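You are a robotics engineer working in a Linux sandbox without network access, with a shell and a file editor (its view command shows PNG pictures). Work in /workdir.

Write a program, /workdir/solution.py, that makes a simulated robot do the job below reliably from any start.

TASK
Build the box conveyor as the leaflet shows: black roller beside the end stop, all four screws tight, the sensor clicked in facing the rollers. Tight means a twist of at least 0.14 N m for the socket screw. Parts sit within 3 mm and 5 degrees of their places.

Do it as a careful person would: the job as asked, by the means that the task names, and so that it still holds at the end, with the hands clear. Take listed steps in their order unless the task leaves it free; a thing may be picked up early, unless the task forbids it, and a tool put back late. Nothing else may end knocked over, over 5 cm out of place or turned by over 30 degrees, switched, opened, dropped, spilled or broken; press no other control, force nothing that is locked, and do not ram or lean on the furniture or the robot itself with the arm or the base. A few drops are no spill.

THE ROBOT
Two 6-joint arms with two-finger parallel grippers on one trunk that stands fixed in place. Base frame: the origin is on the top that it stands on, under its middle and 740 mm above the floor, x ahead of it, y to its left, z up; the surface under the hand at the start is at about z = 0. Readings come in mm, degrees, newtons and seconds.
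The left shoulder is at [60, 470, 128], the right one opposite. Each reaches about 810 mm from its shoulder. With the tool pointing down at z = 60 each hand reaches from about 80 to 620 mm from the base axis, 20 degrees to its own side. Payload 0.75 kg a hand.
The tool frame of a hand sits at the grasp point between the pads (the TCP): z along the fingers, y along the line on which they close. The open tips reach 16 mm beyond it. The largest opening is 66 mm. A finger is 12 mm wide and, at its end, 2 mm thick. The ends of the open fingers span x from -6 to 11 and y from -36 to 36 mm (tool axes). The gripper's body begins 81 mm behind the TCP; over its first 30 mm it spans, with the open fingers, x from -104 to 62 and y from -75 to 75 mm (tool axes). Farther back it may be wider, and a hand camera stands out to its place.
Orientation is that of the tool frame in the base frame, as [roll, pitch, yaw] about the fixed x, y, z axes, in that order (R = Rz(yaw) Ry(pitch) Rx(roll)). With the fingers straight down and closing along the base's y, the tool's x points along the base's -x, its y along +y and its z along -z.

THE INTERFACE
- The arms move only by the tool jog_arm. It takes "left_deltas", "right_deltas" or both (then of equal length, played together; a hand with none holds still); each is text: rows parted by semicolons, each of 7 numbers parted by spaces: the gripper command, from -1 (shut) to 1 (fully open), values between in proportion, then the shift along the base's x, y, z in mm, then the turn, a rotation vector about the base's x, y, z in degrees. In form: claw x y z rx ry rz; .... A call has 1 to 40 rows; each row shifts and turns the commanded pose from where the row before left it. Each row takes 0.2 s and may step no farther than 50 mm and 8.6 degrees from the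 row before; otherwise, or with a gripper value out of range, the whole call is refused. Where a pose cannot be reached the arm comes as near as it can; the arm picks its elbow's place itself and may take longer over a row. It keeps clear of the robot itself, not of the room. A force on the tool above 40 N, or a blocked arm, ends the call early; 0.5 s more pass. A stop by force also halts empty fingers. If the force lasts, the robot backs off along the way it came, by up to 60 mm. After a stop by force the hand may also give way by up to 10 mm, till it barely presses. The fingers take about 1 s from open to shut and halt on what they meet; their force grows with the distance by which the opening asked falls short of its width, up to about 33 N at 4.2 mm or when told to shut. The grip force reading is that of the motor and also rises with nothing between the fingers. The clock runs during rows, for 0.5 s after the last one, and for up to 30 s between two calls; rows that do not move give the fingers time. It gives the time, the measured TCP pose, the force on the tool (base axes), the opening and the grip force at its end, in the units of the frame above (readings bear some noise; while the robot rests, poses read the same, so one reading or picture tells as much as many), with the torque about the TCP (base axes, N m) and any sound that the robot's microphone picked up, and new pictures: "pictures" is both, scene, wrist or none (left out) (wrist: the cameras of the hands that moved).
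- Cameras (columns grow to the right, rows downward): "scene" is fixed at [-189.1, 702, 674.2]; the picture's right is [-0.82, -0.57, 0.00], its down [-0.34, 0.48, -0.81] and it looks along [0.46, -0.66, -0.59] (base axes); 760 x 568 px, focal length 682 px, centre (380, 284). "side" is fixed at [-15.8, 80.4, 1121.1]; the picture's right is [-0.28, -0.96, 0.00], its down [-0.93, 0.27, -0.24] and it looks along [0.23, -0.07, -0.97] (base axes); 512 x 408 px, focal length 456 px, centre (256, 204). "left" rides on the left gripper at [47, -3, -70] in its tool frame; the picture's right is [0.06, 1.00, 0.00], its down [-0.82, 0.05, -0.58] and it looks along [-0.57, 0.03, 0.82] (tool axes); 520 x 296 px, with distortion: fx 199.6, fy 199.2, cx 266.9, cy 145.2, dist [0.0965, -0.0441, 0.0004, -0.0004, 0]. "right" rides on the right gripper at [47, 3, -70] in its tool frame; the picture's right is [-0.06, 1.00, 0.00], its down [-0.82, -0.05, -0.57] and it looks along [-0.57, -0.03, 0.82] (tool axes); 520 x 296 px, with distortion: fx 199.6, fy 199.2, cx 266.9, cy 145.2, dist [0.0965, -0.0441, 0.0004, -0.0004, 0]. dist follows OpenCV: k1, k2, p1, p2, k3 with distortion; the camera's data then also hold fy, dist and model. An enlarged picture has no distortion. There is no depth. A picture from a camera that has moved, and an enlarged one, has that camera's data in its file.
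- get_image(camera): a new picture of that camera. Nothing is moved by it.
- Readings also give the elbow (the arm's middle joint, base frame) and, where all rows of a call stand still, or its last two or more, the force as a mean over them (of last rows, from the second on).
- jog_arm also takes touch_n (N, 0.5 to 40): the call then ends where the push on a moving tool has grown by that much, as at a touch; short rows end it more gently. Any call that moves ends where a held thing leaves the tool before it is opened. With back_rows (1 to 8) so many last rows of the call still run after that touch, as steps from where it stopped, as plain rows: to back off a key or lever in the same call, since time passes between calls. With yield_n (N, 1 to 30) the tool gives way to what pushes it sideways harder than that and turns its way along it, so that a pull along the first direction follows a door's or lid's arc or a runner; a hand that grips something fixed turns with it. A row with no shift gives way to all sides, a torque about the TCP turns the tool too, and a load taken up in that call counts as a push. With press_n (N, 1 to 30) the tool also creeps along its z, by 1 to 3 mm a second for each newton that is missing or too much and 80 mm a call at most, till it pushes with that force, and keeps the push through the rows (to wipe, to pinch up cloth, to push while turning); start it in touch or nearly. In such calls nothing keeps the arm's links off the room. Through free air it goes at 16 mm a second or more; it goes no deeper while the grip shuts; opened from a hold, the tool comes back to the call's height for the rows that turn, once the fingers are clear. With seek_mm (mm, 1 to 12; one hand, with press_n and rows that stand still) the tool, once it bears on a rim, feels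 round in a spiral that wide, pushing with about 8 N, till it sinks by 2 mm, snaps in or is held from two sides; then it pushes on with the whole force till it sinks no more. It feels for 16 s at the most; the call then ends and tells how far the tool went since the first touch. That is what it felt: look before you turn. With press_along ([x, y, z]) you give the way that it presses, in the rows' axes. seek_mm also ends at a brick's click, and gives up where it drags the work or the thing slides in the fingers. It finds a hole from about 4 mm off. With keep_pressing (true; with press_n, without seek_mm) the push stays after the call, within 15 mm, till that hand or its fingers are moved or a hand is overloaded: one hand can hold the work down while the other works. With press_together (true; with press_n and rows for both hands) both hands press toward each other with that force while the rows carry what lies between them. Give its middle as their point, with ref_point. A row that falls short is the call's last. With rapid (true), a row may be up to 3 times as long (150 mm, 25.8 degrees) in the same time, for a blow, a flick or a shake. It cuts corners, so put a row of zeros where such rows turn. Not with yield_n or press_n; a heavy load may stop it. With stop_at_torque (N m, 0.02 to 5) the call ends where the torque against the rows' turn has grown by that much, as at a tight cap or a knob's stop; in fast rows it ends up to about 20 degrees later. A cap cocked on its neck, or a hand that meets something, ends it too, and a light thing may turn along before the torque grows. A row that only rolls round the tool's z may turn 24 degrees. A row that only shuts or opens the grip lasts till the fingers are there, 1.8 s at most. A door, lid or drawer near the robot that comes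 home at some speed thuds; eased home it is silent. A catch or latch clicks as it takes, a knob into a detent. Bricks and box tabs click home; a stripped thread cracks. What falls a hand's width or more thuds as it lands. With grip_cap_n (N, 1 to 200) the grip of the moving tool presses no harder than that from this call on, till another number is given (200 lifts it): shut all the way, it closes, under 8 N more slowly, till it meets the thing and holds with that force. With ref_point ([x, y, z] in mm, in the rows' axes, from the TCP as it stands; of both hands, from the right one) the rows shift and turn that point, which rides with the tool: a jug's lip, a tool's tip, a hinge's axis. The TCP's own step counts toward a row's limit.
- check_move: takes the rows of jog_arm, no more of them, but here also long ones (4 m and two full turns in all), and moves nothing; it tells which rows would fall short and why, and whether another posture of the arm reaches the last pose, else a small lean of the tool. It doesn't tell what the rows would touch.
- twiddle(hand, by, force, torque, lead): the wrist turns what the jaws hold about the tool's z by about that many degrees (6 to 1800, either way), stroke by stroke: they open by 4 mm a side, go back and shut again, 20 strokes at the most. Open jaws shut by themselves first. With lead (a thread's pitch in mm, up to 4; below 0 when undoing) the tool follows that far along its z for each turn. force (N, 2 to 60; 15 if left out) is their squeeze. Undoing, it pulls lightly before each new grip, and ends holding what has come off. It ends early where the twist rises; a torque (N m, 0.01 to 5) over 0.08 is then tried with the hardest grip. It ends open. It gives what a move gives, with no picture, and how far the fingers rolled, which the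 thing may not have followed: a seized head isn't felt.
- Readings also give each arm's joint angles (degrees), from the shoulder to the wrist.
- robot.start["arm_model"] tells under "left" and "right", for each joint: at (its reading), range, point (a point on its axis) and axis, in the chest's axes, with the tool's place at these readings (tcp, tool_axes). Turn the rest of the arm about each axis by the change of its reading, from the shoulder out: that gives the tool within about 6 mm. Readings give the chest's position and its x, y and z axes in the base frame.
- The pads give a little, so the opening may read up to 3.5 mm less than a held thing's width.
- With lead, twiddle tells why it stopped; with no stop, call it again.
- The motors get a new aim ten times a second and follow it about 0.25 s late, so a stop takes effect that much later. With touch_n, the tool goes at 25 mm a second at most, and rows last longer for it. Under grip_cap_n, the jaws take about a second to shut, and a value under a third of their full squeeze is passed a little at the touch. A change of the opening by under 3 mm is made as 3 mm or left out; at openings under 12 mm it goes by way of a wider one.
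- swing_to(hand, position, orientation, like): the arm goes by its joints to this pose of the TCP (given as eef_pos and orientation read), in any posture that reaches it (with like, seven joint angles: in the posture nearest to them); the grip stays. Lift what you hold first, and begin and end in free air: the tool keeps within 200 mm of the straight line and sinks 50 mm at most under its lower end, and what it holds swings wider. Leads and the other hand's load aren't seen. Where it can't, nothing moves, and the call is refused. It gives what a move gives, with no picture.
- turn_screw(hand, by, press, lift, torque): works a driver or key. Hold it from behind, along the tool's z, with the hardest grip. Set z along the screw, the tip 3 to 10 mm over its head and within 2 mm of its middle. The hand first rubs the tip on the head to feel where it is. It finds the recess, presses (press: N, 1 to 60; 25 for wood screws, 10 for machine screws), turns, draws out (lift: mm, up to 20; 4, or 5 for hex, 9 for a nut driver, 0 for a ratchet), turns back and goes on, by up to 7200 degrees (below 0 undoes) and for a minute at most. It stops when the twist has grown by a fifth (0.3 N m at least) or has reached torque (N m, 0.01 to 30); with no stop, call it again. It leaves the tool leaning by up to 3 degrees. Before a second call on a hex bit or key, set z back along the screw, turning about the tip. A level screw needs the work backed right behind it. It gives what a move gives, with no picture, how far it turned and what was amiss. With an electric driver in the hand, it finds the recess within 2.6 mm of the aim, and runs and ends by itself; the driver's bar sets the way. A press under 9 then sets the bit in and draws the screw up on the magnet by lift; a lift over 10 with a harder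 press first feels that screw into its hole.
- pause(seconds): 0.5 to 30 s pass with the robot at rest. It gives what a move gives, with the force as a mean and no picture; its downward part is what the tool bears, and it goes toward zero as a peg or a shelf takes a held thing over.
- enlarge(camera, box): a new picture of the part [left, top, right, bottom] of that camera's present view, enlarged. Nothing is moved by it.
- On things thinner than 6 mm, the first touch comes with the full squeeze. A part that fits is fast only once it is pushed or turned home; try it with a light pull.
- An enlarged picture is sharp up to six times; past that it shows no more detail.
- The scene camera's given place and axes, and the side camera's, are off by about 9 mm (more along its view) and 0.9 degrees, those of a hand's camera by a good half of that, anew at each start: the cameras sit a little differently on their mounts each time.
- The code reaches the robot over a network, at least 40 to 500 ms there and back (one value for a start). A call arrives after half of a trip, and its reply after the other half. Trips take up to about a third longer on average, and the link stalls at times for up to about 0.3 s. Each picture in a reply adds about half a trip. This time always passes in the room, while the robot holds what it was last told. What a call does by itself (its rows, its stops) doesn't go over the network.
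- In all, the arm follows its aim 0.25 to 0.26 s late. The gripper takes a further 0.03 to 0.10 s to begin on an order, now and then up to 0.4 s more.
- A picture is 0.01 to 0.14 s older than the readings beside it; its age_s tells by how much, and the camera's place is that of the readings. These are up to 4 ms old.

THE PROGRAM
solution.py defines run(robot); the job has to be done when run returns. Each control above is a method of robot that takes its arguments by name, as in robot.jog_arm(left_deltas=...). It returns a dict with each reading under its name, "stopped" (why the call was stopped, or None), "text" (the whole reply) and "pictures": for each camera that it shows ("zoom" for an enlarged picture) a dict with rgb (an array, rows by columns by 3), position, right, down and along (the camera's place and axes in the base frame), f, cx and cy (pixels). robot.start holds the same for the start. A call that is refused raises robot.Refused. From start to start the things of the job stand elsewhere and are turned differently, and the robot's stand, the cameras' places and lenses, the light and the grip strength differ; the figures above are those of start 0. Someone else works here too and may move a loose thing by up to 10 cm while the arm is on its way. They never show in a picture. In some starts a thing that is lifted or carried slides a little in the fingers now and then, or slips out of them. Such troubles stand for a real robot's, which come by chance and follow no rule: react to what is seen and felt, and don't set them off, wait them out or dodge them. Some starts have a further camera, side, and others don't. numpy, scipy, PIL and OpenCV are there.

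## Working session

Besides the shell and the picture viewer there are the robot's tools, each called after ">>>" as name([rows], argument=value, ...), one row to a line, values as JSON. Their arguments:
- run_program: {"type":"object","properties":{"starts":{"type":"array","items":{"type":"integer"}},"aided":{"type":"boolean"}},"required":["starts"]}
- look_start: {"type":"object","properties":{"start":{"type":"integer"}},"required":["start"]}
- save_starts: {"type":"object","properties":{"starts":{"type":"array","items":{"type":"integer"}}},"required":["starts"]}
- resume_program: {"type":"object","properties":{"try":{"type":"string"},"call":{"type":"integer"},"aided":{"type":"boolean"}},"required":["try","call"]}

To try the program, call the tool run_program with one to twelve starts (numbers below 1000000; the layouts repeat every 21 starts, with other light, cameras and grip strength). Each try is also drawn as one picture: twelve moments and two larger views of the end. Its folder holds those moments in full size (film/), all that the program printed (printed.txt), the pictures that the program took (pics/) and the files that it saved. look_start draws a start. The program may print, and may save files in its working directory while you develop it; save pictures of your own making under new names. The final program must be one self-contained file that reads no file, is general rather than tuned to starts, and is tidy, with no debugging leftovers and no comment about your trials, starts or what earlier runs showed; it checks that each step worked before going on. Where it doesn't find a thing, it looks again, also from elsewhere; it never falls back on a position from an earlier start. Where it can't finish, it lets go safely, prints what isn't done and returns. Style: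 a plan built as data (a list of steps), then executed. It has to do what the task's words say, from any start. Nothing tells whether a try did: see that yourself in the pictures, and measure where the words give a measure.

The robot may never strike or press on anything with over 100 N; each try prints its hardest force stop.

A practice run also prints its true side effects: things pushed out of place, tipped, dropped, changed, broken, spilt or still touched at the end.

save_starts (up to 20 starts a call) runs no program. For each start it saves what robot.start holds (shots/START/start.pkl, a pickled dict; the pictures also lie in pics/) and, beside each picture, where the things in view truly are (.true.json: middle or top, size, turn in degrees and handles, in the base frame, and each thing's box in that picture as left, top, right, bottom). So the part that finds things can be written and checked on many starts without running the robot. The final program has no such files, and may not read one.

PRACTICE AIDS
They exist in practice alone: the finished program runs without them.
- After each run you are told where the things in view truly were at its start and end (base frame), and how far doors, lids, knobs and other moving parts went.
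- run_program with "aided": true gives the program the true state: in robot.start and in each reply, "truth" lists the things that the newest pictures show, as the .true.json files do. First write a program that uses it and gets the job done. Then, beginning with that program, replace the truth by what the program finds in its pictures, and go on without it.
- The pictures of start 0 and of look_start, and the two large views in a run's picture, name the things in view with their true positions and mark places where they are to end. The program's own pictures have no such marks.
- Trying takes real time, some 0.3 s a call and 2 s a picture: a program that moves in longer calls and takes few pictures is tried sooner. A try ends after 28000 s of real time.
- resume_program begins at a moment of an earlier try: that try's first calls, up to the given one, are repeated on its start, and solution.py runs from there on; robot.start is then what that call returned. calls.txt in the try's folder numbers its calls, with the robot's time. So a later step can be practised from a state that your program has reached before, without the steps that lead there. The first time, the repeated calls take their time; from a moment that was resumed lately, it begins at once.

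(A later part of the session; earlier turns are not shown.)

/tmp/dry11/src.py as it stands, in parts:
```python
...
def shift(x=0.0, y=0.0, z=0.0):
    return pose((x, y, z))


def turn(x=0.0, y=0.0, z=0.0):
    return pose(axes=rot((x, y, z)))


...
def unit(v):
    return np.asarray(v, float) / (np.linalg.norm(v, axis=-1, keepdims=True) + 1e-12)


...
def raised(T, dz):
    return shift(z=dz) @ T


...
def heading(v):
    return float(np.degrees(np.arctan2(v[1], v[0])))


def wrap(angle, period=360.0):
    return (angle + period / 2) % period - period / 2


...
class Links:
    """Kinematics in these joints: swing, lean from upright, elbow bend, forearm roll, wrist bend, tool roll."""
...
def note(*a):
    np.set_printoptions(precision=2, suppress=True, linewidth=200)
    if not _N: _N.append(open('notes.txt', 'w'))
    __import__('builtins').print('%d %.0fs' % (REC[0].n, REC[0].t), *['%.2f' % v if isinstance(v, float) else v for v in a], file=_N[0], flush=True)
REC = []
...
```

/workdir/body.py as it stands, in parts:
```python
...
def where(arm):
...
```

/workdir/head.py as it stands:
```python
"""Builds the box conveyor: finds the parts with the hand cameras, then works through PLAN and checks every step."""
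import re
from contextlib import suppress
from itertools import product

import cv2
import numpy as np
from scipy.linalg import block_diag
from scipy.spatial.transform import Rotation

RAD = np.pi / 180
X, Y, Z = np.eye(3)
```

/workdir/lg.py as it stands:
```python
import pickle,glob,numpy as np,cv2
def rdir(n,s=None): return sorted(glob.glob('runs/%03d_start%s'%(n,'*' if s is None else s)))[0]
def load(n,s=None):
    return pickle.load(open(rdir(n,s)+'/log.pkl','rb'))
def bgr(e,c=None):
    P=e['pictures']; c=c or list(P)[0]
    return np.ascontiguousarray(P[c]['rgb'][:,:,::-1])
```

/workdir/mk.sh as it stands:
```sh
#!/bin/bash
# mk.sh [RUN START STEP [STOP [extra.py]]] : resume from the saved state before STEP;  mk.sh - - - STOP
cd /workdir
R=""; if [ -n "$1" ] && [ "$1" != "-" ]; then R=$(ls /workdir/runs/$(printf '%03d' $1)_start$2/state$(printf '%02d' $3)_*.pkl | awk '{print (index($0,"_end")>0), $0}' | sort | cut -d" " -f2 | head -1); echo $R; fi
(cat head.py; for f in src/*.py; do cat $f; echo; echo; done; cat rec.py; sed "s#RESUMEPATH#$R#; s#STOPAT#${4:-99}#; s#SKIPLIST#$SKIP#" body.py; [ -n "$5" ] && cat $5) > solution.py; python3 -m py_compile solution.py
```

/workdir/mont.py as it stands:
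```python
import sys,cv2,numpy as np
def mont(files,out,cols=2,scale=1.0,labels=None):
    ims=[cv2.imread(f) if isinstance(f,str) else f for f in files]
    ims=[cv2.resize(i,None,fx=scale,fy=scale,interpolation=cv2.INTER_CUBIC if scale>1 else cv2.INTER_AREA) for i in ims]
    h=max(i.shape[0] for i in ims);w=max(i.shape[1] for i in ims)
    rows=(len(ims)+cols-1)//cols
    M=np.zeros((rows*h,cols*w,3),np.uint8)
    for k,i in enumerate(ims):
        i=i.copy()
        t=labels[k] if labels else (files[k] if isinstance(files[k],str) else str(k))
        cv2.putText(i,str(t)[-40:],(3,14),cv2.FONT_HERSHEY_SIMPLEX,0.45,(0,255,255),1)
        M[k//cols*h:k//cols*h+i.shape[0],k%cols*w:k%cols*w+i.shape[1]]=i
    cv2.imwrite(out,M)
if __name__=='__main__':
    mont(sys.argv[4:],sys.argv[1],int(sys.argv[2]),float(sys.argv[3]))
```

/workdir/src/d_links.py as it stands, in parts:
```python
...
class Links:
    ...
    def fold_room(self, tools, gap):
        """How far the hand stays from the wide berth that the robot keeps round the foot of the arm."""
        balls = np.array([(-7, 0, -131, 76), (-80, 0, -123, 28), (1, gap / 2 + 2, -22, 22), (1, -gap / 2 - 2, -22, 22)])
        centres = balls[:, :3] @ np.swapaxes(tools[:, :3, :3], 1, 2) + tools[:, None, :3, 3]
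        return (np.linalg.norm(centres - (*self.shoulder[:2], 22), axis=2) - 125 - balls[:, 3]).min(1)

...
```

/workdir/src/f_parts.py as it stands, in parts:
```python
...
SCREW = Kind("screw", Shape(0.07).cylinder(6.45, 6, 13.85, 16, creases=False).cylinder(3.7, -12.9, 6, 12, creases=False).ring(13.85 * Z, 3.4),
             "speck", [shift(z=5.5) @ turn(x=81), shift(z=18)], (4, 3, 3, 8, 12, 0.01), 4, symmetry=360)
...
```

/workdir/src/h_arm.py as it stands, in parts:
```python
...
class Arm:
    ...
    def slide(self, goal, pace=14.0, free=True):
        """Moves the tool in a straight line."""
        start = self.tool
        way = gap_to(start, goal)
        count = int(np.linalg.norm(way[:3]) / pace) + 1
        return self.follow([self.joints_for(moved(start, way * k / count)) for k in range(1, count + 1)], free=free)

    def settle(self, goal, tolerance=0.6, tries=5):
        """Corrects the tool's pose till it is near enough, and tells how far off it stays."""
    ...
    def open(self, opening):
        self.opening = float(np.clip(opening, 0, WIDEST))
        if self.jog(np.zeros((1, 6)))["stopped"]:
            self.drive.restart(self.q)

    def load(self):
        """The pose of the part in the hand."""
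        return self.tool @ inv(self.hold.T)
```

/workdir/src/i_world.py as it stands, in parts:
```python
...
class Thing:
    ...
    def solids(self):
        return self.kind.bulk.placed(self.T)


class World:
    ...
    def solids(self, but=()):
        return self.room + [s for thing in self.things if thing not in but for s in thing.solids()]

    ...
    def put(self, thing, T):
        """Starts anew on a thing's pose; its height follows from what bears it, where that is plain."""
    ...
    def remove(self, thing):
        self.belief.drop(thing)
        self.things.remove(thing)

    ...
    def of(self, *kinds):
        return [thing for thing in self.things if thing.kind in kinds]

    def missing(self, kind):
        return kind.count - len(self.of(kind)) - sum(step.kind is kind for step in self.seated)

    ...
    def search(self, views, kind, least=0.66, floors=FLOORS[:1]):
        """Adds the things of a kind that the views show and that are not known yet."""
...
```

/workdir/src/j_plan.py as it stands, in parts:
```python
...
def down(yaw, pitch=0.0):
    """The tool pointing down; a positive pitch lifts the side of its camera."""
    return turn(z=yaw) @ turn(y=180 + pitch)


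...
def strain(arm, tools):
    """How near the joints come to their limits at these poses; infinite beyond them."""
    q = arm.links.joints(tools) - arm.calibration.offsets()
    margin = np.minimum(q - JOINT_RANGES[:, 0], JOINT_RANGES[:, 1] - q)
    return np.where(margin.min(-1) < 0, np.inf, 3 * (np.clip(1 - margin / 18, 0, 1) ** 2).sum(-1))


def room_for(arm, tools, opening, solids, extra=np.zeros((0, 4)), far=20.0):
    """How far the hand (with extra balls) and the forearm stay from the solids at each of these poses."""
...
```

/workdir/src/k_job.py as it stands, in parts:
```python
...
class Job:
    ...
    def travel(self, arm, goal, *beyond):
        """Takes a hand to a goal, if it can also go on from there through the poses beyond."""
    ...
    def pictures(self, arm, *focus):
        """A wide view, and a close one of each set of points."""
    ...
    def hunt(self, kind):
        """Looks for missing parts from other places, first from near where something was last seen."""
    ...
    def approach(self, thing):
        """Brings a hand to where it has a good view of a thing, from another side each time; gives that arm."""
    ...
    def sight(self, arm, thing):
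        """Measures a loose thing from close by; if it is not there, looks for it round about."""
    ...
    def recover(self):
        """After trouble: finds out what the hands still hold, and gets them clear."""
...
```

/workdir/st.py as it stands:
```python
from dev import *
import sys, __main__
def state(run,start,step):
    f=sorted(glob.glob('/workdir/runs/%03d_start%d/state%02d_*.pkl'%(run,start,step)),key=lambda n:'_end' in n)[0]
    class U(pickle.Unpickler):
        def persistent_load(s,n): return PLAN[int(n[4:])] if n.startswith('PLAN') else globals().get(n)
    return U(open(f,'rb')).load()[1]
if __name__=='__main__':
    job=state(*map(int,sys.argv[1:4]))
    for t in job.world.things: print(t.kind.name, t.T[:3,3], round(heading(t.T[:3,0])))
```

```bash
cd /workdir && for f in an32.py an33.py an37.py an38.py; do echo "## $f"; cat $f; done; tail -45 runs/033_start2/solution.py; ls runs/033_start2 runs/032_start17
```

```text
## an32.py
from dev import *
import re
D=[d for s in (17,38) for d in pickle.load(open('runs/032_start%d/out.pkl'%s,'rb'))]
s=pickle.load(open('shots/17/start.pkl','rb'))
L=Links(s['arm_model']['right'],np.array(s['chest position']))
print(L.upper,L.fore,L.hand)
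Q=np.array([d[0] for d in D]); bad=np.array(['every row' not in d[1] for d in D])
import collections
print(collections.Counter(tuple(re.findall(r'\(row (\d): ([^;]*);',d[1])) or d[1][:50] for d in D))
T=L.tools(Q)
short=np.array([max([float(a) for a in re.findall(r'short by ([\d.]+) mm',d[1])]+[0]) for d in D])
balls=hand_balls(28); C=balls[:,:3]@np.swapaxes(T[:,:3,:3],1,2)+T[:,None,:3,3]
base=shift(*L.shoulder[:2]); posts=Shape().cylinder(112, 0, 16, 12, T=base).cylinder(80, 0, 62, 12, T=base).cylinder(58, 0, 170, 12, T=base).solids
cb=clearances(C,balls[:,3],posts,200.).min(1)
E=L.elbows(Q); u=(E-L.shoulder)/L.upper
t=np.clip(((C-L.shoulder)*u[:,None]).sum(-1),0,L.upper); du=np.linalg.norm(C-L.shoulder-t[...,None]*u[:,None],axis=-1)-balls[:,3]
cu=du.min(1)
np.savez('an32.npz',Q=Q,bad=bad,T=T)
for name,f in (('base',cb),('upper',cu),('elbow',Q[:,2]),('lean',Q[:,1])):
    e=np.percentile(f,np.arange(0,101,5)); print(name,[(int(a),round(bad[(f>=a)&(f<=b)].mean(),2)) for a,b in zip(e,e[1:])])
im=np.full((700,700,3),255,np.uint8)
for a,b,c in zip(cb,cu,bad): cv2.circle(im,(int(200+a*4),int(650-b*4)),3,(0,0,255) if c else (0,160,0),-1)
for k in range(-40,130,20): cv2.putText(im,str(k),(200+k*4,690),0,.4,(0,0,0)); cv2.putText(im,str(k),(0,650-k*4),0,.4,(0,0,0))
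cv2.imwrite('o.png',im)
## an33.py
from dev import *
d=np.load('an32.npz'); Q,bad,T=d['Q'],d['bad'],d['T']
S=np.array([60,-470,128.])
P=np.array(list(product(range(-100,61,10),range(-80,81,10),range(-200,21,10))),float)
C=P@np.swapaxes(T[:,:3,:3],1,2)+T[:,None,:3,3]
rad=np.hypot(C[...,0]-S[0],C[...,1]-S[1]).astype(np.float32); Zc=C[...,2].astype(np.float32); del C
left=np.ones(len(bad),bool)
for it in range(7):
    best=(0,)
    for top in (0,30,60,80,100,128,160,400):
        D=np.hypot(rad,np.maximum(Zc-top,0))[left]; b=np.where(bad[left],1,-4)
        o=np.argsort(D,0); cs=np.cumsum(b[o],0); k=cs.argmax(0); g=cs.max(0); j=g.argmax()
        if g[j]>best[0]: best=(g[j],top,j,D[o[k[j],j],j])
    g,top,j,r=best; hit=np.hypot(rad[:,j],np.maximum(Zc[:,j]-top,0))<=r
    print(g,'top',top,P[j],'r',r,'bad',(hit&left&bad).sum(),'good',(hit&left&~bad).sum()); left&=~hit
    print('  remaining bad',(left&bad).sum())
## an37.py
from dev import *
from scipy.optimize import minimize
d=np.load('an32.npz'); Q,bad,T=d['Q'],d['bad'],d['T']
H=np.array([(2,-19,-15,143),(2,19,-15,143),(5,18,-90,174),(3,-55,-107,154),(-65,0,-122,162)],float)
def F(T,p=np.zeros(6)):
    T=T@twist(p)
    C=H[:,:3]@np.swapaxes(T[:,:3,:3],1,2)+T[:,None,:3,3]
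    return (np.linalg.norm(C-(58,-470,22),axis=-1)-H[:,3]).min(1)
for sl in (slice(0,500),slice(500,1000)):
    f=lambda p: np.logaddexp(0,np.where(bad[sl],1,-1)*F(T[sl],p)/2).sum()
    r=minimize(f,np.zeros(6)); print(f(np.zeros(6)),r.fun,r.x)
from ld import load
for s in (38,32):
    L=load(31,s)
    for i,(n,k,r) in enumerate(L):
        if n=='jog_arm' and 'robot\'s body' in r.get('text',''): print(s,i,F(tool(r,'right')[None]),r['right_finger_gap'])
    fs=[(F(tool(r,'right')[None])[0],i) for i,(n,k,r) in enumerate(L) if n=='jog_arm' and 'robot\'s body' not in r.get('text','')]
    print([(round(a),b) for a,b in sorted(fs)[:25]])
## an38.py
from dev import *
from scipy.optimize import minimize
D=[d+('right',28) for s in (17,38) for d in pickle.load(open('runs/032_start%d/out.pkl'%s,'rb'))]+[d for s in (32,2) for d in pickle.load(open('runs/033_start%d/out.pkl'%s,'rb'))]
s=pickle.load(open('shots/17/start.pkl','rb'))
L=Links(s['arm_model']['right'],np.array(s['chest position']))
Q=np.array([d[0] for d in D]); bad=np.array(['every row' not in d[1] for d in D]); G=np.array([d[3] for d in D],float); left=np.array([d[2]=='left' for d in D])
T=L.tools(Q); print(len(D),bad.mean())
foot=np.einsum('nji,nj->ni',T[:,:3,:3],np.array([60,-470,22.])-T[:,:3,3])
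np.savez('an38.npz',Q=Q,bad=bad,T=T,G=G,left=left)
rng=np.random.default_rng(0)
def feat(p,ns,nf):
    A=p[:4*ns].reshape(ns,4); B=p[4*ns:].reshape(nf,4)
    d=[np.linalg.norm(foot-a[:3],axis=1)-a[3] for a in A]
    for b in B:
        for k in (1,-1): d.append(np.linalg.norm(foot-np.c_[b[0]+0*G,k*(b[1]+G/2),b[2]+0*G],axis=1)-b[3])
    return -np.log(np.exp(-np.array(d)/1.0).sum(0)+1e-300)*1.0
for ns,nf in ((2,1),(2,2),(3,2),(3,3),(4,2)):
    best=None
    for t in range(3):
        p=np.r_[np.array([(5,0,-90,174),(-65,0,-122,162),(0,50,-107,150),(0,-50,-107,150)])[:ns].ravel(),np.array([(2,5,-15,143),(3,40,-107,150),(0,20,-60,150)])[:nf].ravel()]+rng.normal(size=4*(ns+nf))*5
        f=lambda p: np.logaddexp(0,np.where(bad,1,-1)*feat(p,ns,nf)/2).sum()
        r=minimize(f,p,method='BFGS',options=dict(maxiter=200))
        if best is None or r.fun<best.fun: best=r
    x=feat(best.x,ns,nf); print(ns,nf,round(best.fun),((x<0)!=bad).sum(),'worst bad',np.sort(x[bad])[-30::3].round(), 'good at',np.sort(x[~bad])[:4].round()); print(best.x.reshape(-1,4).round().tolist())
    print('  ',[(g,l,int((((x<0)!=bad)&(G==g)&(left==l)).sum()),int(((x>6)&bad&(G==g)&(left==l)).sum())) for g,l in sorted(set(zip(G.tolist(),left.tolist())))])
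for k in np.flatnonzero(bad&(x>8)): print(round(x[k]),G[k],left[k],Q[k].round(),foot[k].round(),D[k][1][38:130])
def set_and_fasten(name, kind, seat, verb, action, depth):
    first = Step(f"set {name}", Job.seat, kind, raised(seat, depth))
    return first, Step(f"{verb} {name}", action, seat=seat, after=first)


HOLES = [shift(x, y, WALL_TOP + 8) for y in (RAIL_LINE, -RAIL_LINE) for x in (SCREW_AT, -SCREW_AT)]
PLAN = [
    Step("find the parts", Job.find_things),
    Step("clear the frame", Job.clear_frame),
    *[Step(f"seat steel roller {k + 1}", Job.seat, STEEL_ROLLER, shift(x, 0, 40) @ turn(z=90)) for k, x in enumerate(SLOTS[-2::-1])],
    Step("seat the black roller", Job.seat, BLACK_ROLLER, shift(SLOTS[-1], 0, 40) @ turn(z=90)),
    *[Step(f"seat rail {k + 1}", Job.seat, RAIL, shift(0, y, WALL_TOP + 7)) for k, y in enumerate((RAIL_LINE, -RAIL_LINE))],
    *[step for k, hole in enumerate(HOLES) for step in set_and_fasten(f"screw {k + 1}", SCREW, hole, "tighten", Job.tighten, 5)],
    Step("seat the end stop", Job.seat, END_STOP, shift(END_WALL, 0, END_WALL_TOP + 16) @ turn(z=90)),
    *set_and_fasten("the sensor", SENSOR, shift(*SOCKET, 66), "click in", Job.click, 1),
    Step("take the hands away", Job.rest),
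]
GIVING_UP = [Step("put down what is held", Job.put_away), PLAN[-1]]


import pickle
def run(robot):
    rng = np.random.default_rng(int(robot.start['left_eef_pos'][0] * 10) + 5)
    out = []
    H = np.array([(2,-19,-15,143),(2,19,-15,143),(5,18,-90,174),(3,-55,-107,154),(-65,0,-122,162)],float)
    lo, hi = np.array([-60, -35, 122, -60, 20, -160]), np.array([60, 25, 155, 60, 115, 160])
    for side, gap in (('right', 0), ('right', 45), ('right', 66), ('left', 66), ('left', 20)):
        arm = Arm(robot, side, Belief(), [])
        arm.open(gap)
        def ok(q):
            T = arm.links.tools(q[None])[0]
            f = (np.linalg.norm(apply(T, H[:, :3]) - arm.links.shoulder * (1, 1, 0) - 22 * Z, axis=1) - H[:, 3]).min()
            return 5 < T[2, 3] < 130 and T[2, 2] < -0.55 and -20 < f < 36
        for n in range(200):
            while True:
                q = rng.uniform(lo, hi)
                if ok(q): break
            mid = np.r_[q[0], 15, 105, 0, 60, q[5]]
            poses = [arm.drive.aim, *arm.links.tools(np.array([(arm.q + mid) / 2, mid, (mid + q) / 2, q]))]
            try:
                r = robot.check_move(**arm.rows([gap_to(a, b) for a, b in zip(poses, poses[1:])]))
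                out.append((q, r['text'], side, gap))
            except robot.Refused as e:
                pass
    pickle.dump(out, open('out.pkl', 'wb'))
runs/032_start17:
calls.txt
film
film.png
out.pkl
pics
printed.txt
solution.py

runs/033_start2:
calls.txt
film
film.png
out.pkl
pics
printed.txt
solution.py
```

```bash
cd /workdir && cat > an39.py <<'EOF'
from dev import *
import collections,re
d=np.load('an38.npz'); Q,bad,T,G,left=[d[k] for k in ('Q','bad','T','G','left')]
s=pickle.load(open('shots/17/start.pkl','rb'))
L=Links(s['arm_model']['right'],np.array(s['chest position']))
f=np.array([L.fold_room(T[i][None],G[i])[0] for i in range(len(T))])
for lo,hi in [(-30,-10),(-10,-5),(-5,-2),(-2,0),(0,2),(2,5),(5,10),(10,15),(15,20),(20,30),(30,60)]:
    m=(f>=lo)&(f<hi); print(lo,hi,m.sum(),round(bad[m].mean(),2))
rad=T[:,:3,3]-(60,-470,0); rad[:,2]=0; rad=unit(rad); out=(T[:,:3,2]*rad).sum(1)
for k in np.flatnonzero(bad&(f>4)): print(round(f[k]),G[k],left[k],Q[k].round(),'tcp',T[k,:3,3].round(),'out %.2f'%out[k])
print(np.histogram(out[f>4],bins=np.arange(-.9,.9,.15)))
EOF
python3 an39.py
```

```text
-30 -10 459 0.95
-10 -5 226 0.81
-5 -2 147 0.56
-2 0 83 0.53
0 2 98 0.4
2 5 154 0.32
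5 10 228 0.18
10 15 245 0.07
15 20 242 0.01
20 30 418 0.0
30 60 477 0.0
9 28.0 False [ 52.   6. 138. -56.  70. -85.] tcp [ 281. -440.   70.] out 0.37
6 28.0 False [-24. -20. 148. -37.  50. -37.] tcp [ 167. -617.   55.] out 0.34
8 28.0 False [-36. -33. 145. -34. 105. -20.] tcp [   1. -560.  142.] out 0.51
12 28.0 False [ 43. -23. 150.  -9.  26.  91.] tcp [ 224. -333.   54.] out 0.47
5 28.0 False [  2. -19. 150.  16.  32. -71.] tcp [ 250. -434.   33.] out 0.33
5 28.0 False [ 27.   2. 140. -37.  83. 120.] tcp [ 189. -539.   81.] out 0.17
4 28.0 False [ 69. -18. 135. -15.  82.  82.] tcp [ 149. -387.   98.] out -0.17
27 28.0 False [   6.  -33.  146.  -50.   86. -158.] tcp [ 150. -614.  144.] out 0.61
5 28.0 False [ -15.    4.  126.    1.   92. -138.] tcp [ 172. -496.   89.] out -0.67
7 28.0 False [-40.  -1. 144.  31.  44.  23.] tcp [ 234. -524.    7.] out 0.10
14 28.0 False [ 11. -11. 146. -41.  45. 134.] tcp [ 254. -527.   42.] out 0.33
6 28.0 False [ 17. -25. 148.  11.  47. -67.] tcp [ 206. -397.   48.] out 0.21
16 28.0 False [ 52. -11. 145. -47.  55. 152.] tcp [ 253. -418.   59.] out 0.37
9 28.0 False [-15. -14. 146.  15.  38. -98.] tcp [ 245. -488.   27.] out 0.20
9 28.0 False [ -39.  -24.  146.   38.   92. -126.] tcp [ 171. -401.  118.] out 0.44
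8 28.0 False [  76.   -2.  147.   59.   58. -154.] tcp [ -45. -287.   53.] out 0.47
9 28.0 False [-24. -27. 151. -22.  30. 107.] tcp [ 230. -587.   60.] out 0.48
9 28.0 False [ -25.    9.  136.  -40.   54. -115.] tcp [ 183. -642.   16.] out 0.11
5 28.0 False [ -34.    0.  145.   49.   66. -147.] tcp [ 240. -425.   54.] out 0.35
8 28.0 False [-35. -13. 147.  48.  74. -36.] tcp [ 222. -408.   88.] out 0.46
5 28.0 False [  58.    7.  143.   52.   64. -157.] tcp [  12. -281.   40.] out 0.33
6 0.0 False [  6.  -9. 148. -57.  58. 148.] tcp [ 223. -595.   61.] out 0.49
12 0.0 False [ 40.   0. 142.  40.  59.  10.] tcp [ 100. -293.   35.] out 0.18
9 45.0 False [  26.   17.  138.   41.   64. -129.] tcp [ 129. -305.   10.] out 0.07
5 45.0 False [-52.  12. 136.  36.  76. 101.] tcp [ 220. -489.   48.] out 0.03
7 45.0 False [-23.  -7. 145. -46.  44. -84.] tcp [ 193. -633.   37.] out 0.34
12 45.0 False [  7. -26. 138. -22.  83.  42.] tcp [ 167. -530.  110.] out 0.03
12 45.0 False [ 26.  -0. 128.  12. 100. -94.] tcp [ 123. -394.  119.] out -0.59
12 45.0 False [ 54. -13. 146. -31.  37. -54.] tcp [ 225. -351.   35.] out 0.31
5 66.0 False [  58.    4.  126.    3.   91. -140.] tcp [ 115. -364.   89.] out -0.65
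9 66.0 False [ 36.  -3. 146. -55.  47. -11.] tcp [ 275. -462.   35.] out 0.40
6 66.0 False [-10.  -2. 144.  43.  23. 111.] tcp [ 311. -458.   18.] out 0.40
11 66.0 False [ 29. -33. 150.  53.  73. 146.] tcp [  77. -286.  120.] out 0.63
10 66.0 False [-40.   1. 140.  39.  31. 146.] tcp [ 285. -575.   16.] out 0.31
6 66.0 True [-21. -28. 150.  38.  49.  13.] tcp [ 241. -439.   68.] out 0.44
4 66.0 True [ -32.    2.  143.   44.   55. -159.] tcp [ 248. -453.   27.] out 0.22
10 66.0 True [  -9.  -35.  150.   46.   89. -128.] tcp [ 124. -334.  124.] out 0.62
6 66.0 True [ -54.  -22.  152.   47.   27. -158.] tcp [ 240. -604.   59.] out 0.56
8 66.0 True [ -6. -24. 145.  26.  54. -89.] tcp [ 225. -417.   68.] out 0.26
13 66.0 True [ 15.  11. 123.   9.  85.  84.] tcp [ 196. -403.   65.] out -0.59
4 66.0 True [  17.  -21.  135.   15.   97. -104.] tcp [ 108. -400.  128.] out -0.22
7 20.0 True [ -1.  -5. 146. -52.  55. -17.] tcp [ 213. -601.   47.] out 0.38
6 20.0 True [-40. -20. 151.  32.  25.  64.] tcp [ 254. -573.   48.] out 0.50
13 20.0 True [  0.  -9. 145.  28.  41.  47.] tcp [ 243. -406.   27.] out 0.20
10 20.0 True [ 27.  11. 125.  -7.  88.  14.] tcp [ 184. -431.   71.] out -0.67
7 0.0 False [  5.  -5. 144.   0.  39.  63.] tcp [ 233. -454.    6.] out 0.03
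7 0.0 False [-52. -20. 150.   7.  25. -89.] tcp [ 195. -629.   41.] out 0.42
11 0.0 False [-59.  -5. 146. -57.  59. 142.] tcp [  14. -674.   58.] out 0.46
12 0.0 False [ 35. -13. 144.  45.  88. 133.] tcp [  36. -314.  118.] out 0.43
6 45.0 False [-22. -25. 146. -36.  97. 121.] tcp [  39. -588.  125.] out 0.47
9 45.0 False [ 44. -12. 145. -25.  41. 148.] tcp [ 229. -384.   32.] out 0.21
20 45.0 False [ -23.    8.  123.   -8.   97. -145.] tcp [ 161. -543.  100.] out -0.69
7 66.0 False [  22.   13.  143.   59.   62. -149.] tcp [ 142. -275.   31.] out 0.38
4 66.0 False [-33.  -9. 132. -19.  80. 155.] tcp [ 136. -596.   91.] out -0.18
4 66.0 False [ 25.   8. 125.  -6.  88. 114.] tcp [ 188. -434.   77.] out -0.63
15 66.0 False [-45.  11. 122. -10.  93. -37.] tcp [ 132. -590.   87.] out -0.65
8 66.0 False [  53.    3.  140.  -31.   28. -145.] tcp [ 245. -306.    7.] out 0.27
5 66.0 False [  6. -19. 139. -27.  98. 116.] tcp [ 116. -556.  128.] out 0.14
17 66.0 False [ -50.    9.  122.   10.   88. -127.] tcp [ 182. -561.   79.] out -0.57
4 66.0 False [ -33.    8.  139.  -57.   41. -118.] tcp [ 191. -685.   13.] out 0.34
11 66.0 False [  12.   -2.  142.  -22.   26. -129.] tcp [ 297. -452.   14.] out 0.29
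9 66.0 False [-10. -22. 146. -20.  48. -97.] tcp [ 220. -549.   56.] out 0.25
7 66.0 False [-44.   3. 128.  16.  80.  71.] tcp [ 200. -531.   71.] out -0.37
10 66.0 False [ 55. -27. 146.  47.  78. 122.] tcp [   0. -306.  121.] out 0.52
7 66.0 True [ 23.   2. 127.   3.  81.  64.] tcp [ 191. -405.   72.] out -0.50
13 66.0 True [  32.   -4.  127.    8.   81. -107.] tcp [ 171. -368.   87.] out -0.37
6 66.0 True [  1.   3. 145.  49.  55. -52.] tcp [ 204. -343.   26.] out 0.29
4 66.0 True [-37.  -8. 143.  43.  71.  42.] tcp [ 230. -436.   75.] out 0.31
6 66.0 True [ 38.   4. 129.  -3.  80.  33.] tcp [ 172. -396.   62.] out -0.53
5 66.0 True [-51. -17. 146.  20.  43.  81.] tcp [ 209. -579.   40.] out 0.22
7 66.0 True [ 19.  -5. 132.  13.  82. -59.] tcp [ 160. -389.   81.] out -0.36
8 20.0 True [  46.  -11.  147.   26.   34. -105.] tcp [ 158. -299.   22.] out 0.26
4 20.0 True [ 29. -16. 133.   0.  83. -90.] tcp [ 160. -413.  100.] out -0.34
6 20.0 True [-49.   4. 128.  -0.  83. 155.] tcp [ 143. -568.   68.] out -0.58
14 20.0 True [  1.   2. 140. -39.  71.   1.] tcp [ 182. -586.   53.] out 0.14
5 20.0 True [ 10.  10. 128. -20.  95. -39.] tcp [ 171. -521.   95.] out -0.43
23 20.0 True [  22.  -33.  145.  -41.   83. -159.] tcp [ 181. -562.  123.] out 0.47
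(array([  1,  18,  76,  97, 157, 209, 240, 328, 370, 224,  70]), array([-0.9 , -0.75, -0.6 , -0.45, -0.3 , -0.15,  0.  ,  0.15,  0.3 ,  0.45,  0.6 ,  0.75]))
```

```bash
cd /workdir && cat > an40.py <<'EOF'
from dev import *
from scipy.optimize import minimize
d=np.load('an38.npz'); Q,bad,T,G,left=[d[k] for k in ('Q','bad','T','G','left')]
s=pickle.load(open('shots/17/start.pkl','rb'))
L=Links(s['arm_model']['right'],np.array(s['chest position']))
def loc(p): return np.einsum('nji,nj->ni',T[:,:3,:3],p-T[:,:3,3])
foot=loc(np.array([60,-470,22.])); up=T[:,2,:3]
sw=np.c_[np.cos(Q[:,0]*RAD),np.sin(Q[:,0]*RAD),0*G]; fw=np.einsum('nji,nj->ni',T[:,:3,:3],sw)
ax=T[:,0,:3]; ay=T[:,1,:3]
def ball(c,b,k=0): return np.linalg.norm(c-np.c_[b[0]+0*G,k*(b[1]+G/2)+(k==0)*b[1],b[2]+0*G],axis=1)-b[3]
def soft(d): d=np.array(d); m=d.min(0); return m-np.log(np.exp(-(d-m)).sum(0))
base=[-7,0,-131,201,-80,0,-123,153,1,2,-22,147]
def m0(p): return [ball(foot,p[:4]),ball(foot,p[4:8]),ball(foot,p[8:12],1),ball(foot,p[8:12],-1)]
models={'now':(m0,base),
 'bend':(lambda p:m0(p)+[(p[12]-Q[:,2])*p[13]],base+[152,4]),
 'shoulderball':(lambda p:m0(p)+[ball(foot+up*p[16]+fw*p[17],p[12:16])],base+[0,0,-150,130,100,0]),
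 'two':(lambda p:m0(p)+[ball(foot,p[12:16],1),ball(foot,p[12:16],-1)],base+[0,25,-95,150]),
 'both':(lambda p:m0(p)+[ball(foot,p[12:16],1),ball(foot,p[12:16],-1),ball(foot+up*p[20]+fw*p[21],p[16:20])],base+[0,25,-95,150,0,0,-150,130,100,0]),
 'cam':(lambda p:m0(p)+[ball(foot,p[12:16])],base+[55,0,-90,155]),
 'foot':(lambda p:[ball(foot+up*p[12]+ax*p[13]+ay*p[14]+fw*p[15],b,k) for b,k in ((p[:4],0),(p[4:8],0),(p[8:12],1),(p[8:12],-1))],base+[0,0,0,0]),
}
for name,(m,p) in models.items():
    f=lambda p: np.logaddexp(0,np.where(bad,1,-1)*soft(m(p))/2).sum()
    r=minimize(f,np.array(p,float),method='BFGS',options=dict(maxiter=300)); x=soft(m(r.x))
    print(name,round(f(np.array(p,float))),round(r.fun),((x<0)!=bad).sum(),'bad>5',(bad&(x>5)).sum(),'good<-5',(~bad&(x<-5)).sum(),r.x.round())
EOF
python3 an40.py
```

```text
now 958 955 317 bad>5 72 good<-5 49 [  -7.   -0. -131.  201.  -79.    1. -123.  153.    1.    2.  -22.  147.]
bend 1022 862 319 bad>5 68 good<-5 37 [  -7.   -1. -132.  198.  -77.    2. -114.  147.    1.    2.  -23.  146.  174.    0.]
shoulderball 954 887 300 bad>5 66 good<-5 49 [   -7.    -0.  -134.   201.   -83.     0.  -126.   151.     1.     2.   -21.   146.   -23.     3.  -109.  5513. -1895. -5024.]
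two 943 883 307 bad>5 64 good<-5 56 [  -7.   -0. -133.  201.  -80.    1. -123.  153.    2.    2.   -1.  131.    1.    1.  -48.  156.]
both 939 818 285 bad>5 59 good<-5 52 [   -7.    -0.  -136.   202.   -83.     0.  -126.   151.     2.     2.    -1.   132.     0.     2.   -47.   154.   -24.     3.  -109.  5321. -1834. -4841.]
cam 1890 955 317 bad>5 72 good<-5 49 [  -7.   -0. -131.  201.  -79.    1. -123.  153.    1.    2.  -22.  147.   33.    2. -103.  140.]
foot 958 920 307 bad>5 71 good<-5 51 [  -7.    0. -129.  171.  -76.    1. -129.  129.    1.    1.  -30.  126.   22.    1.   -1.   20.]
```

```bash
cd /workdir && cat > exp4.py <<'EOF'
def trial(self, step):
    w = self.world; arm = self.arms[1]; rng = np.random.default_rng(3)
    thing = min([t for t in w.of(SCREW) if t.T[2, 2] < 0.7], key=lambda t: np.linalg.norm(t.T[:2, 3] - (330, -340)))
    home = thing.T[:3, 3].copy()
    def tr():
        c = [t for t in REC[0].truth if t['name'] == 'socket screw']
        t = min(c, key=lambda t: np.linalg.norm(np.array(t['centre'][:2]) - thing.T[:2, 3])); return np.array(t['centre']), t['yaw']
    for rep in range(3):
        for phi, psi in product((45, 60, 30, 75, 90), (45, 30)):
            REC[0].t0 = REC[0].t
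            try:
                self.sight(self.approach(thing), thing)
            except Trouble as e:
                note('lost', e); self.hunt(SCREW)
                thing = min([t for t in w.of(SCREW) if t.T[2, 2] < 0.7], key=lambda t: np.linalg.norm(t.T[:2, 3] - home[:2])); continue
            def tool(k):
                axis = heading(thing.T[:3, 2]); side, flip, lean = k
                return shift(*thing.T[:2, 3], 1.0 + 5.2 * abs(np.sin(psi * RAD))) @ down(axis + 90 + side * phi + flip, lean * psi) @ shift(-2.4, 0, -16)
            opts = []
            for k in product((1, -1), (0, 180), (1, -1)):
                T = tool(k); Ts = np.array([T, T @ shift(z=-45)])
                c = strain(arm, Ts).max() + 30 / max(room_for(arm, Ts, 36, w.solids([thing])).min(), 0.1) + rng.uniform(0, 8)
                opts.append((c, k))
            c, k = min(opts)
            if c > 40: note('skip', phi, psi, c); continue
            try:
                arm.open(36)
                self.travel(arm, tool(k) @ shift(z=-45))
                for d in (22, 8):
                    self.sight(arm, thing); arm.slide(tool(k) @ shift(z=-d))
                arm.settle(tool(k) @ shift(z=-8), 1.2, 3); arm.slide(tool(k)); off = arm.settle(tool(k), 1.2, 1)
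                p0, y0 = tr(); arm.open(0); g = arm.gap; p1, y1 = tr()
                T = arm.tool; arm.slide(raised(T, 25), pace=10); g2 = arm.gap; p2, y2 = tr()
                back = np.clip((home - thing.T[:3, 3]) * (1, 1, 0), -30, 30)
                T = shift(*back) @ T; arm.slide(raised(T, 25)); arm.slide(T, pace=6, free=False); arm.open(36); arm.slide(arm.tool @ shift(z=-45))
                note('TRIAL phi', phi, 'psi', psi, k, 'off', off, 'gap', g, g2, 'moved', p1 - p0, 'turned', wrap(y1 - y0), 'z', p2[2])
                if g2 > 3: w.put(thing, shift(*back) @ thing.T)
                p3 = min([np.array(t['centre']) for t in REC[0].truth if t['name'] == 'socket screw'], key=lambda p: np.linalg.norm(p - thing.T[:3, 3]))
                w.remove(thing); V = self.pictures(arm) + self.pictures(self.approach(thing)); w.search(V[-1:], SCREW, 0.66)
                if w.missing(SCREW): self.last_seen = p3; self.hunt(SCREW)
                thing = min(w.of(SCREW), key=lambda t: np.linalg.norm(t.T[:2, 3] - p3[:2]))
            except Trouble as e:
                note('trouble', e); self.recover()
                if w.missing(SCREW): self.hunt(SCREW)
                thing = min([t for t in w.of(SCREW) if t.T[2, 2] < 0.7], key=lambda t: np.linalg.norm(t.T[:2, 3] - home[:2]))
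    return True
Job.do = trial
EOF
for s in "42 68" "42 67" "48 85" "48 87" "48 90" "48 91" "48 92" "48 93" "42 79" "42 82"; do echo $s: $(python3 st.py $s 11 | grep "screw \[" | cut -c7-); done
```

```text
42 68: [ 279.02 -410.59 5.74] 3 [ 167.94 -216.04 16.48] 180 [ 272.36 -507.19 5.74] -89 [ 165.14 -178.18 17.24] -180
42 67: [ 305.98 -245.54 5.74] 43 [ 368.18 -301.06 6.72] 25 [ 313.44 -414.69 16.64] 0 [ 319.19 -377.11 16.96] 180
48 85: [ 168.5 -247.58 17.57] 0 [ 148. -215.79 17.62] 180 [ 255.83 -411.35 5.74] -124 [ 126.75 -184.02 16.87] -180
48 87: [ 227.74 -340.7 15.31] 0 [ 418.89 -261.67 5.74] -12 [ 225.91 -379.21 15.4 ] 0 [ 362.44 -251.08 5.74] -19
48 90: [ 241.18 -338.81 9. ] 166 [ 250. -302.42 5.74] -152 [ 228.66 -479.78 17.66] 0 [ 221.46 -442.49 17.61] 0
48 91: [ 189.98 -301.91 15.52] -180 [ 184.35 -264.48 16.73] 180 [ 332.73 -481.89 5.74] 27 [ 178.31 -226.85 17.32] -180
48 92: [ 204.69 -333.17 15.32] -180 [ 209.95 -257.72 15.93] 0 [ 264.92 -455.02 5.74] -8 [ 213.23 -220.28 15.59] 0
48 93: [ 276.39 -328.39 15.5 ] -180 [ 156.55 -152.77 5.74] -126 [ 218.24 -376.59 5.74] -38 [ 274.79 -405.31 16.67] -180
42 79: [ 220.21 -386.17 16.57] 0 [ 223.66 -424.16 17.87] 180 [ 214.98 -310.42 16.17] 0 [ 273.23 -249.49 5.74] 41
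42 82: [ 272.14 -178.59 5.74] 38 [ 178.5 -280.79 16.92] 0 [ 162.33 -246.63 16.98] 180 [ 144.91 -213.29 15.88] 0
```

```bash
cd /workdir && cat > exp4.py <<'EOF'
def trial(self, step):
    w = self.world; arm = self.arms[1]; rng = np.random.default_rng(3)
    thing = min([t for t in w.of(SCREW) if t.T[2, 2] < 0.7], key=lambda t: np.linalg.norm(t.T[:2, 3] - (330, -340)))
    home = np.array([335., -450, 0]); S = {'p': thing.T[:3, 3].copy(), 'off': np.zeros(3)}
    def tr():
        c = [t for t in REC[0].truth if t['name'] == 'socket screw']
        t = min(c, key=lambda t: np.linalg.norm(np.array(t['centre'][:2]) - S['p'][:2])); S['p'] = np.array(t['centre']); return S['p'], t['yaw']
    def refind():
        self.pictures(arm); p, y = tr()
        if thing not in w.things: w.things.append(thing)
        w.put(thing, shift(*(p + S['off'])[:2]) @ turn(z=y + 90) @ SCREW.rests[0])
    self.sight(self.approach(thing), thing); S['off'] = thing.T[:3, 3] - tr()[0]
    for rep in range(4):
        for phi, psi in product((45, 60, 30, 75, 90), (45, 30)):
            REC[0].t0 = REC[0].t
            def tool(k):
                axis = heading(thing.T[:3, 2]); side, flip, lean = k
                return shift(*thing.T[:2, 3], 1.0 + 5.2 * abs(np.sin(psi * RAD))) @ down(axis + 90 + side * (90 - phi) + flip - 90, lean * psi) @ shift(-2.4, 0, -16)
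            opts = []
            for k in product((1, -1), (0, 180), (1, -1)):
                T = tool(k); Ts = np.array([T, T @ shift(z=-45)])
                c = strain(arm, Ts).max() + 30 / max(room_for(arm, Ts, 36, w.solids([thing])).min(), 0.1) + rng.uniform(0, 8)
                opts.append((c, k))
            c, k = min(opts)
            if c > 40: note('skip', phi, psi, c); continue
            try:
                arm.open(36)
                self.travel(arm, tool(k) @ shift(z=-45))
                for d in (22, 8):
                    self.sight(arm, thing); arm.slide(tool(k) @ shift(z=-d))
                arm.settle(tool(k) @ shift(z=-8), 1.2, 3); arm.slide(tool(k)); off = arm.settle(tool(k), 1.2, 1)
                ang = np.degrees(np.arccos(abs(unit(thing.T[:2, 2]) @ unit(arm.tool[:2, 1]))))
                p0, y0 = tr(); arm.open(0); g = arm.gap; p1, y1 = tr()
                T = arm.tool; arm.slide(raised(T, 25), pace=10); g2 = arm.gap; p2, y2 = tr()
                back = np.clip((home - thing.T[:3, 3]) * (1, 1, 0), -25, 25)
                T = shift(*back) @ T; arm.slide(raised(T, 25)); tr(); arm.slide(T, pace=6, free=False); arm.open(36); arm.slide(arm.tool @ shift(z=-45))
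                note('TRIAL closing-to-axis %.0f' % ang, 'psi', psi, k, 'off', off, 'gap', g, g2, 'moved', p1 - p0, 'turned', wrap(y1 - y0), 'z', p2[2])
            except Trouble as e:
                note('trouble', e); self.recover()
            refind()
    return True
Job.do = trial
EOF
./mk.sh 42 68 11 12 exp4.py
```

```text
/workdir/runs/042_start68/state11_360.pkl
```

>>> resume_program(try="042_start68", call=360, aided=true)

```text
start 68: the program ran to its end; ended at 1630 s after 610 calls; force stops 2, the hardest at 40 N; side effects: none; picture: runs/050_start68/film.png
truly, at the start (base frame, mm): steel roller middle [367.0, 495.0, 14.0], turned 81.0 degrees; steel roller middle [253.0, 324.0, 22.0], turned -93.0 degrees; steel roller middle [250.0, 277.0, 22.0], turned -93.0 degrees; steel roller middle [248.0, 229.0, 22.0], turned -93.0 degrees; steel roller middle [430.0, 294.0, 22.0], turned -102.0 degrees; steel roller middle [420.0, 247.0, 22.0], turned -102.0 degrees; brake roller middle [410.0, 200.0, 22.0], turned -102.0 degrees; guide rail middle [458.0, -49.0, 19.0], turned -88.0 degrees; guide rail middle [518.0, -46.0, 19.0], turned -88.0 degrees; end stop middle [294.0, -313.0, 16.0], turned -87.0 degrees; socket screw middle [168.0, -176.0, 18.0], turned -86.0 degrees; socket screw middle [171.0, -213.0, 18.0], turned -86.0 degrees; socket screw middle [282.0, -408.0, 5.0], turned 151.0 degrees; socket screw middle [276.0, -505.0, 5.0], turned 2.0 degrees; box sensor middle [382.0, -375.0, 11.0], turned 96.0 degrees; roller rest middle [420.0, 247.0, 14.0], turned -102.0 degrees
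truly, at the end (base frame, mm): steel roller middle [303.0, -115.0, 40.0], turned -90.0 degrees; steel roller middle [303.0, 35.0, 40.0], turned -90.0 degrees; steel roller middle [303.0, -15.0, 40.0], turned 90.0 degrees; steel roller middle [303.0, -65.0, 40.0], turned -90.0 degrees; steel roller middle [302.0, 135.0, 40.0], turned -90.0 degrees; steel roller middle [303.0, 85.0, 40.0], turned -90.0 degrees; brake roller middle [304.0, -165.0, 40.0], turned -90.0 degrees; guide rail middle [234.0, -15.0, 57.0], turned -90.0 degrees; guide rail middle [372.0, -15.0, 57.0], turned -90.0 degrees; end stop middle [296.0, -322.0, 16.0], turned -79.0 degrees; socket screw middle [168.0, -176.0, 18.0], turned -86.0 degrees; socket screw middle [171.0, -213.0, 18.0], turned -86.0 degrees; socket screw middle [336.0, -448.0, 5.0], turned -5.0 degrees; socket screw middle [276.0, -505.0, 5.0], turned 2.0 degrees; box sensor middle [382.0, -375.0, 11.0], turned 96.0 degrees; hex driver middle [180.0, -331.0, 65.0], turned -86.0 degrees
1066
```

```bash
cd /workdir; grep "TRIAL\|trouble\|skip\|Error" runs/050_start68/notes.txt | cut -c1-200
```

```text
19 594s TRIAL closing-to-axis 45 psi 45 (1, 0, 1) off 0.35 gap 13.50 13.50 moved [-1.  6.  1.] turned 27.00 z 29.00
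36 624s TRIAL closing-to-axis 45 psi 30 (1, 0, -1) off 1.02 gap 4.90 4.90 moved [ 4. -1.  1.] turned -91.00 z 31.00
37 624s skip 60 45 300.01
54 664s TRIAL closing-to-axis 60 psi 30 (-1, 180, -1) off 0.82 gap 11.60 11.60 moved [-1.  0.  1.] turned -14.00 z 30.00
72 694s trouble the right arm was stopped: stopped in row 5 (right hand): the arm was blocked (forearm on something outside); the commanded pose is now the measured one
78 706s trouble the screw is not where it was
97 745s TRIAL closing-to-axis 75 psi 45 (-1, 0, 1) off 0.67 gap 11.60 11.60 moved [-2. -1.  0.] turned -5.00 z 30.00
116 784s TRIAL closing-to-axis 75 psi 30 (1, 180, -1) off 0.35 gap 11.60 11.60 moved [2. 2. 0.] turned 8.00 z 29.00
124 802s trouble the right arm was stopped: out of reach
142 836s TRIAL closing-to-axis 90 psi 30 (1, 180, 1) off 0.59 gap 4.60 4.60 moved [ 0. -1.  0.] turned 1.00 z 31.00
158 864s TRIAL closing-to-axis 45 psi 45 (-1, 0, 1) off 0.90 gap 13.00 13.20 moved [-4.  4.  0.] turned -19.00 z 31.00
174 890s TRIAL closing-to-axis 45 psi 30 (1, 0, -1) off 0.67 gap 12.70 12.70 moved [-4.  4.  1.] turned -5.00 z 31.00
192 919s TRIAL closing-to-axis 60 psi 45 (-1, 0, 1) off 0.34 gap 11.60 11.60 moved [-1.  0.  1.] turned -19.00 z 31.00
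208 947s TRIAL closing-to-axis 60 psi 30 (1, 0, 1) off 0.49 gap 12.20 12.20 moved [0. 2. 1.] turned 15.00 z 31.00
225 976s TRIAL closing-to-axis 30 psi 45 (1, 0, 1) off 1.06 gap 13.50 13.50 moved [-2.  9.  1.] turned 21.00 z 30.00
241 1002s TRIAL closing-to-axis 30 psi 30 (-1, 0, -1) off 1.04 gap 26.70 26.70 moved [-2.  1.  0.] turned 1.00 z 29.00
248 1013s trouble the right arm was stopped: out of reach
265 1049s TRIAL closing-to-axis 75 psi 30 (1, 0, -1) off 0.65 gap 4.90 4.60 moved [ 0. -1.  1.] turned 20.00 z 31.00
266 1049s skip 90 45 42.32
281 1084s TRIAL closing-to-axis 90 psi 30 (-1, 0, -1) off 0.28 gap 4.90 4.90 moved [-1. -2.  1.] turned 2.00 z 31.00
297 1111s TRIAL closing-to-axis 45 psi 45 (-1, 0, 1) off 0.44 gap 11.60 11.60 moved [0. 1. 2.] turned -58.00 z 31.00
316 1140s TRIAL closing-to-axis 44 psi 30 (-1, 0, 1) off 0.95 gap 11.60 11.60 moved [-1.  0.  1.] turned 65.00 z 31.00
322 1154s trouble the right arm was stopped: out of reach
341 1187s TRIAL closing-to-axis 60 psi 30 (1, 180, -1) off 1.42 gap 11.60 11.60 moved [1. 1. 0.] turned 20.00 z 31.00
357 1214s TRIAL closing-to-axis 30 psi 45 (1, 180, 1) off 0.61 gap 4.90 4.90 moved [ 4. -7.  1.] turned -82.00 z 31.00
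374 1245s TRIAL closing-to-axis 30 psi 30 (-1, 180, -1) off 0.80 gap 13.20 13.20 moved [0. 9. 1.] turned -31.00 z 32.00
390 1271s TRIAL closing-to-axis 75 psi 45 (-1, 0, 1) off 0.63 gap 11.60 11.60 moved [-3.  2.  0.] turned -5.00 z 31.00
408 1299s TRIAL closing-to-axis 75 psi 30 (-1, 0, -1) off 0.98 gap 4.90 4.90 moved [0. 0. 0.] turned -17.00 z 30.00
424 1327s TRIAL closing-to-axis 90 psi 45 (-1, 0, 1) off 0.66 gap 11.60 11.60 moved [-1.  3.  0.] turned -2.00 z 30.00
443 1356s TRIAL closing-to-axis 90 psi 30 (1, 0, 1) off 0.74 gap 11.30 11.30 moved [-1.  1.  1.] turned -2.00 z 31.00
459 1383s TRIAL closing-to-axis 45 psi 45 (1, 0, 1) off 0.72 gap 13.50 13.50 moved [3. 3. 0.] turned 20.00 z 29.00
478 1413s TRIAL closing-to-axis 45 psi 30 (-1, 0, -1) off 0.54 gap 4.90 4.90 moved [-5.  1.  1.] turned -35.00 z 30.00
495 1444s TRIAL closing-to-axis 60 psi 45 (1, 0, 1) off 0.25 gap 11.90 11.60 moved [-2.  2.  1.] turned 20.00 z 31.00
511 1469s TRIAL closing-to-axis 60 psi 30 (-1, 0, -1) off 0.62 gap 4.90 4.90 moved [-3.  3.  1.] turned -25.00 z 31.00
529 1501s TRIAL closing-to-axis 30 psi 45 (1, 0, 1) off 0.63 gap 13.80 13.50 moved [6. 6. 0.] turned 25.00 z 30.00
545 1527s TRIAL closing-to-axis 30 psi 30 (1, 0, 1) off 0.42 gap 13.20 13.20 moved [-1.  8.  1.] turned 39.00 z 29.00
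561 1552s TRIAL closing-to-axis 75 psi 45 (-1, 0, 1) off 1.10 gap 11.60 11.60 moved [-2.  1.  0.] turned -3.00 z 30.00
577 1577s TRIAL closing-to-axis 75 psi 30 (-1, 0, 1) off 1.06 gap 11.30 11.30 moved [0. 0. 0.] turned -7.00 z 31.00
593 1604s TRIAL closing-to-axis 90 psi 45 (1, 0, 1) off 0.82 gap 11.60 11.60 moved [-2.  1.  0.] turned -1.00 z 30.00
609 1629s TRIAL closing-to-axis 90 psi 30 (-1, 0, 1) off 0.43 gap 11.60 11.60 moved [-1.  0.  0.] turned -1.00 z 31.00
```

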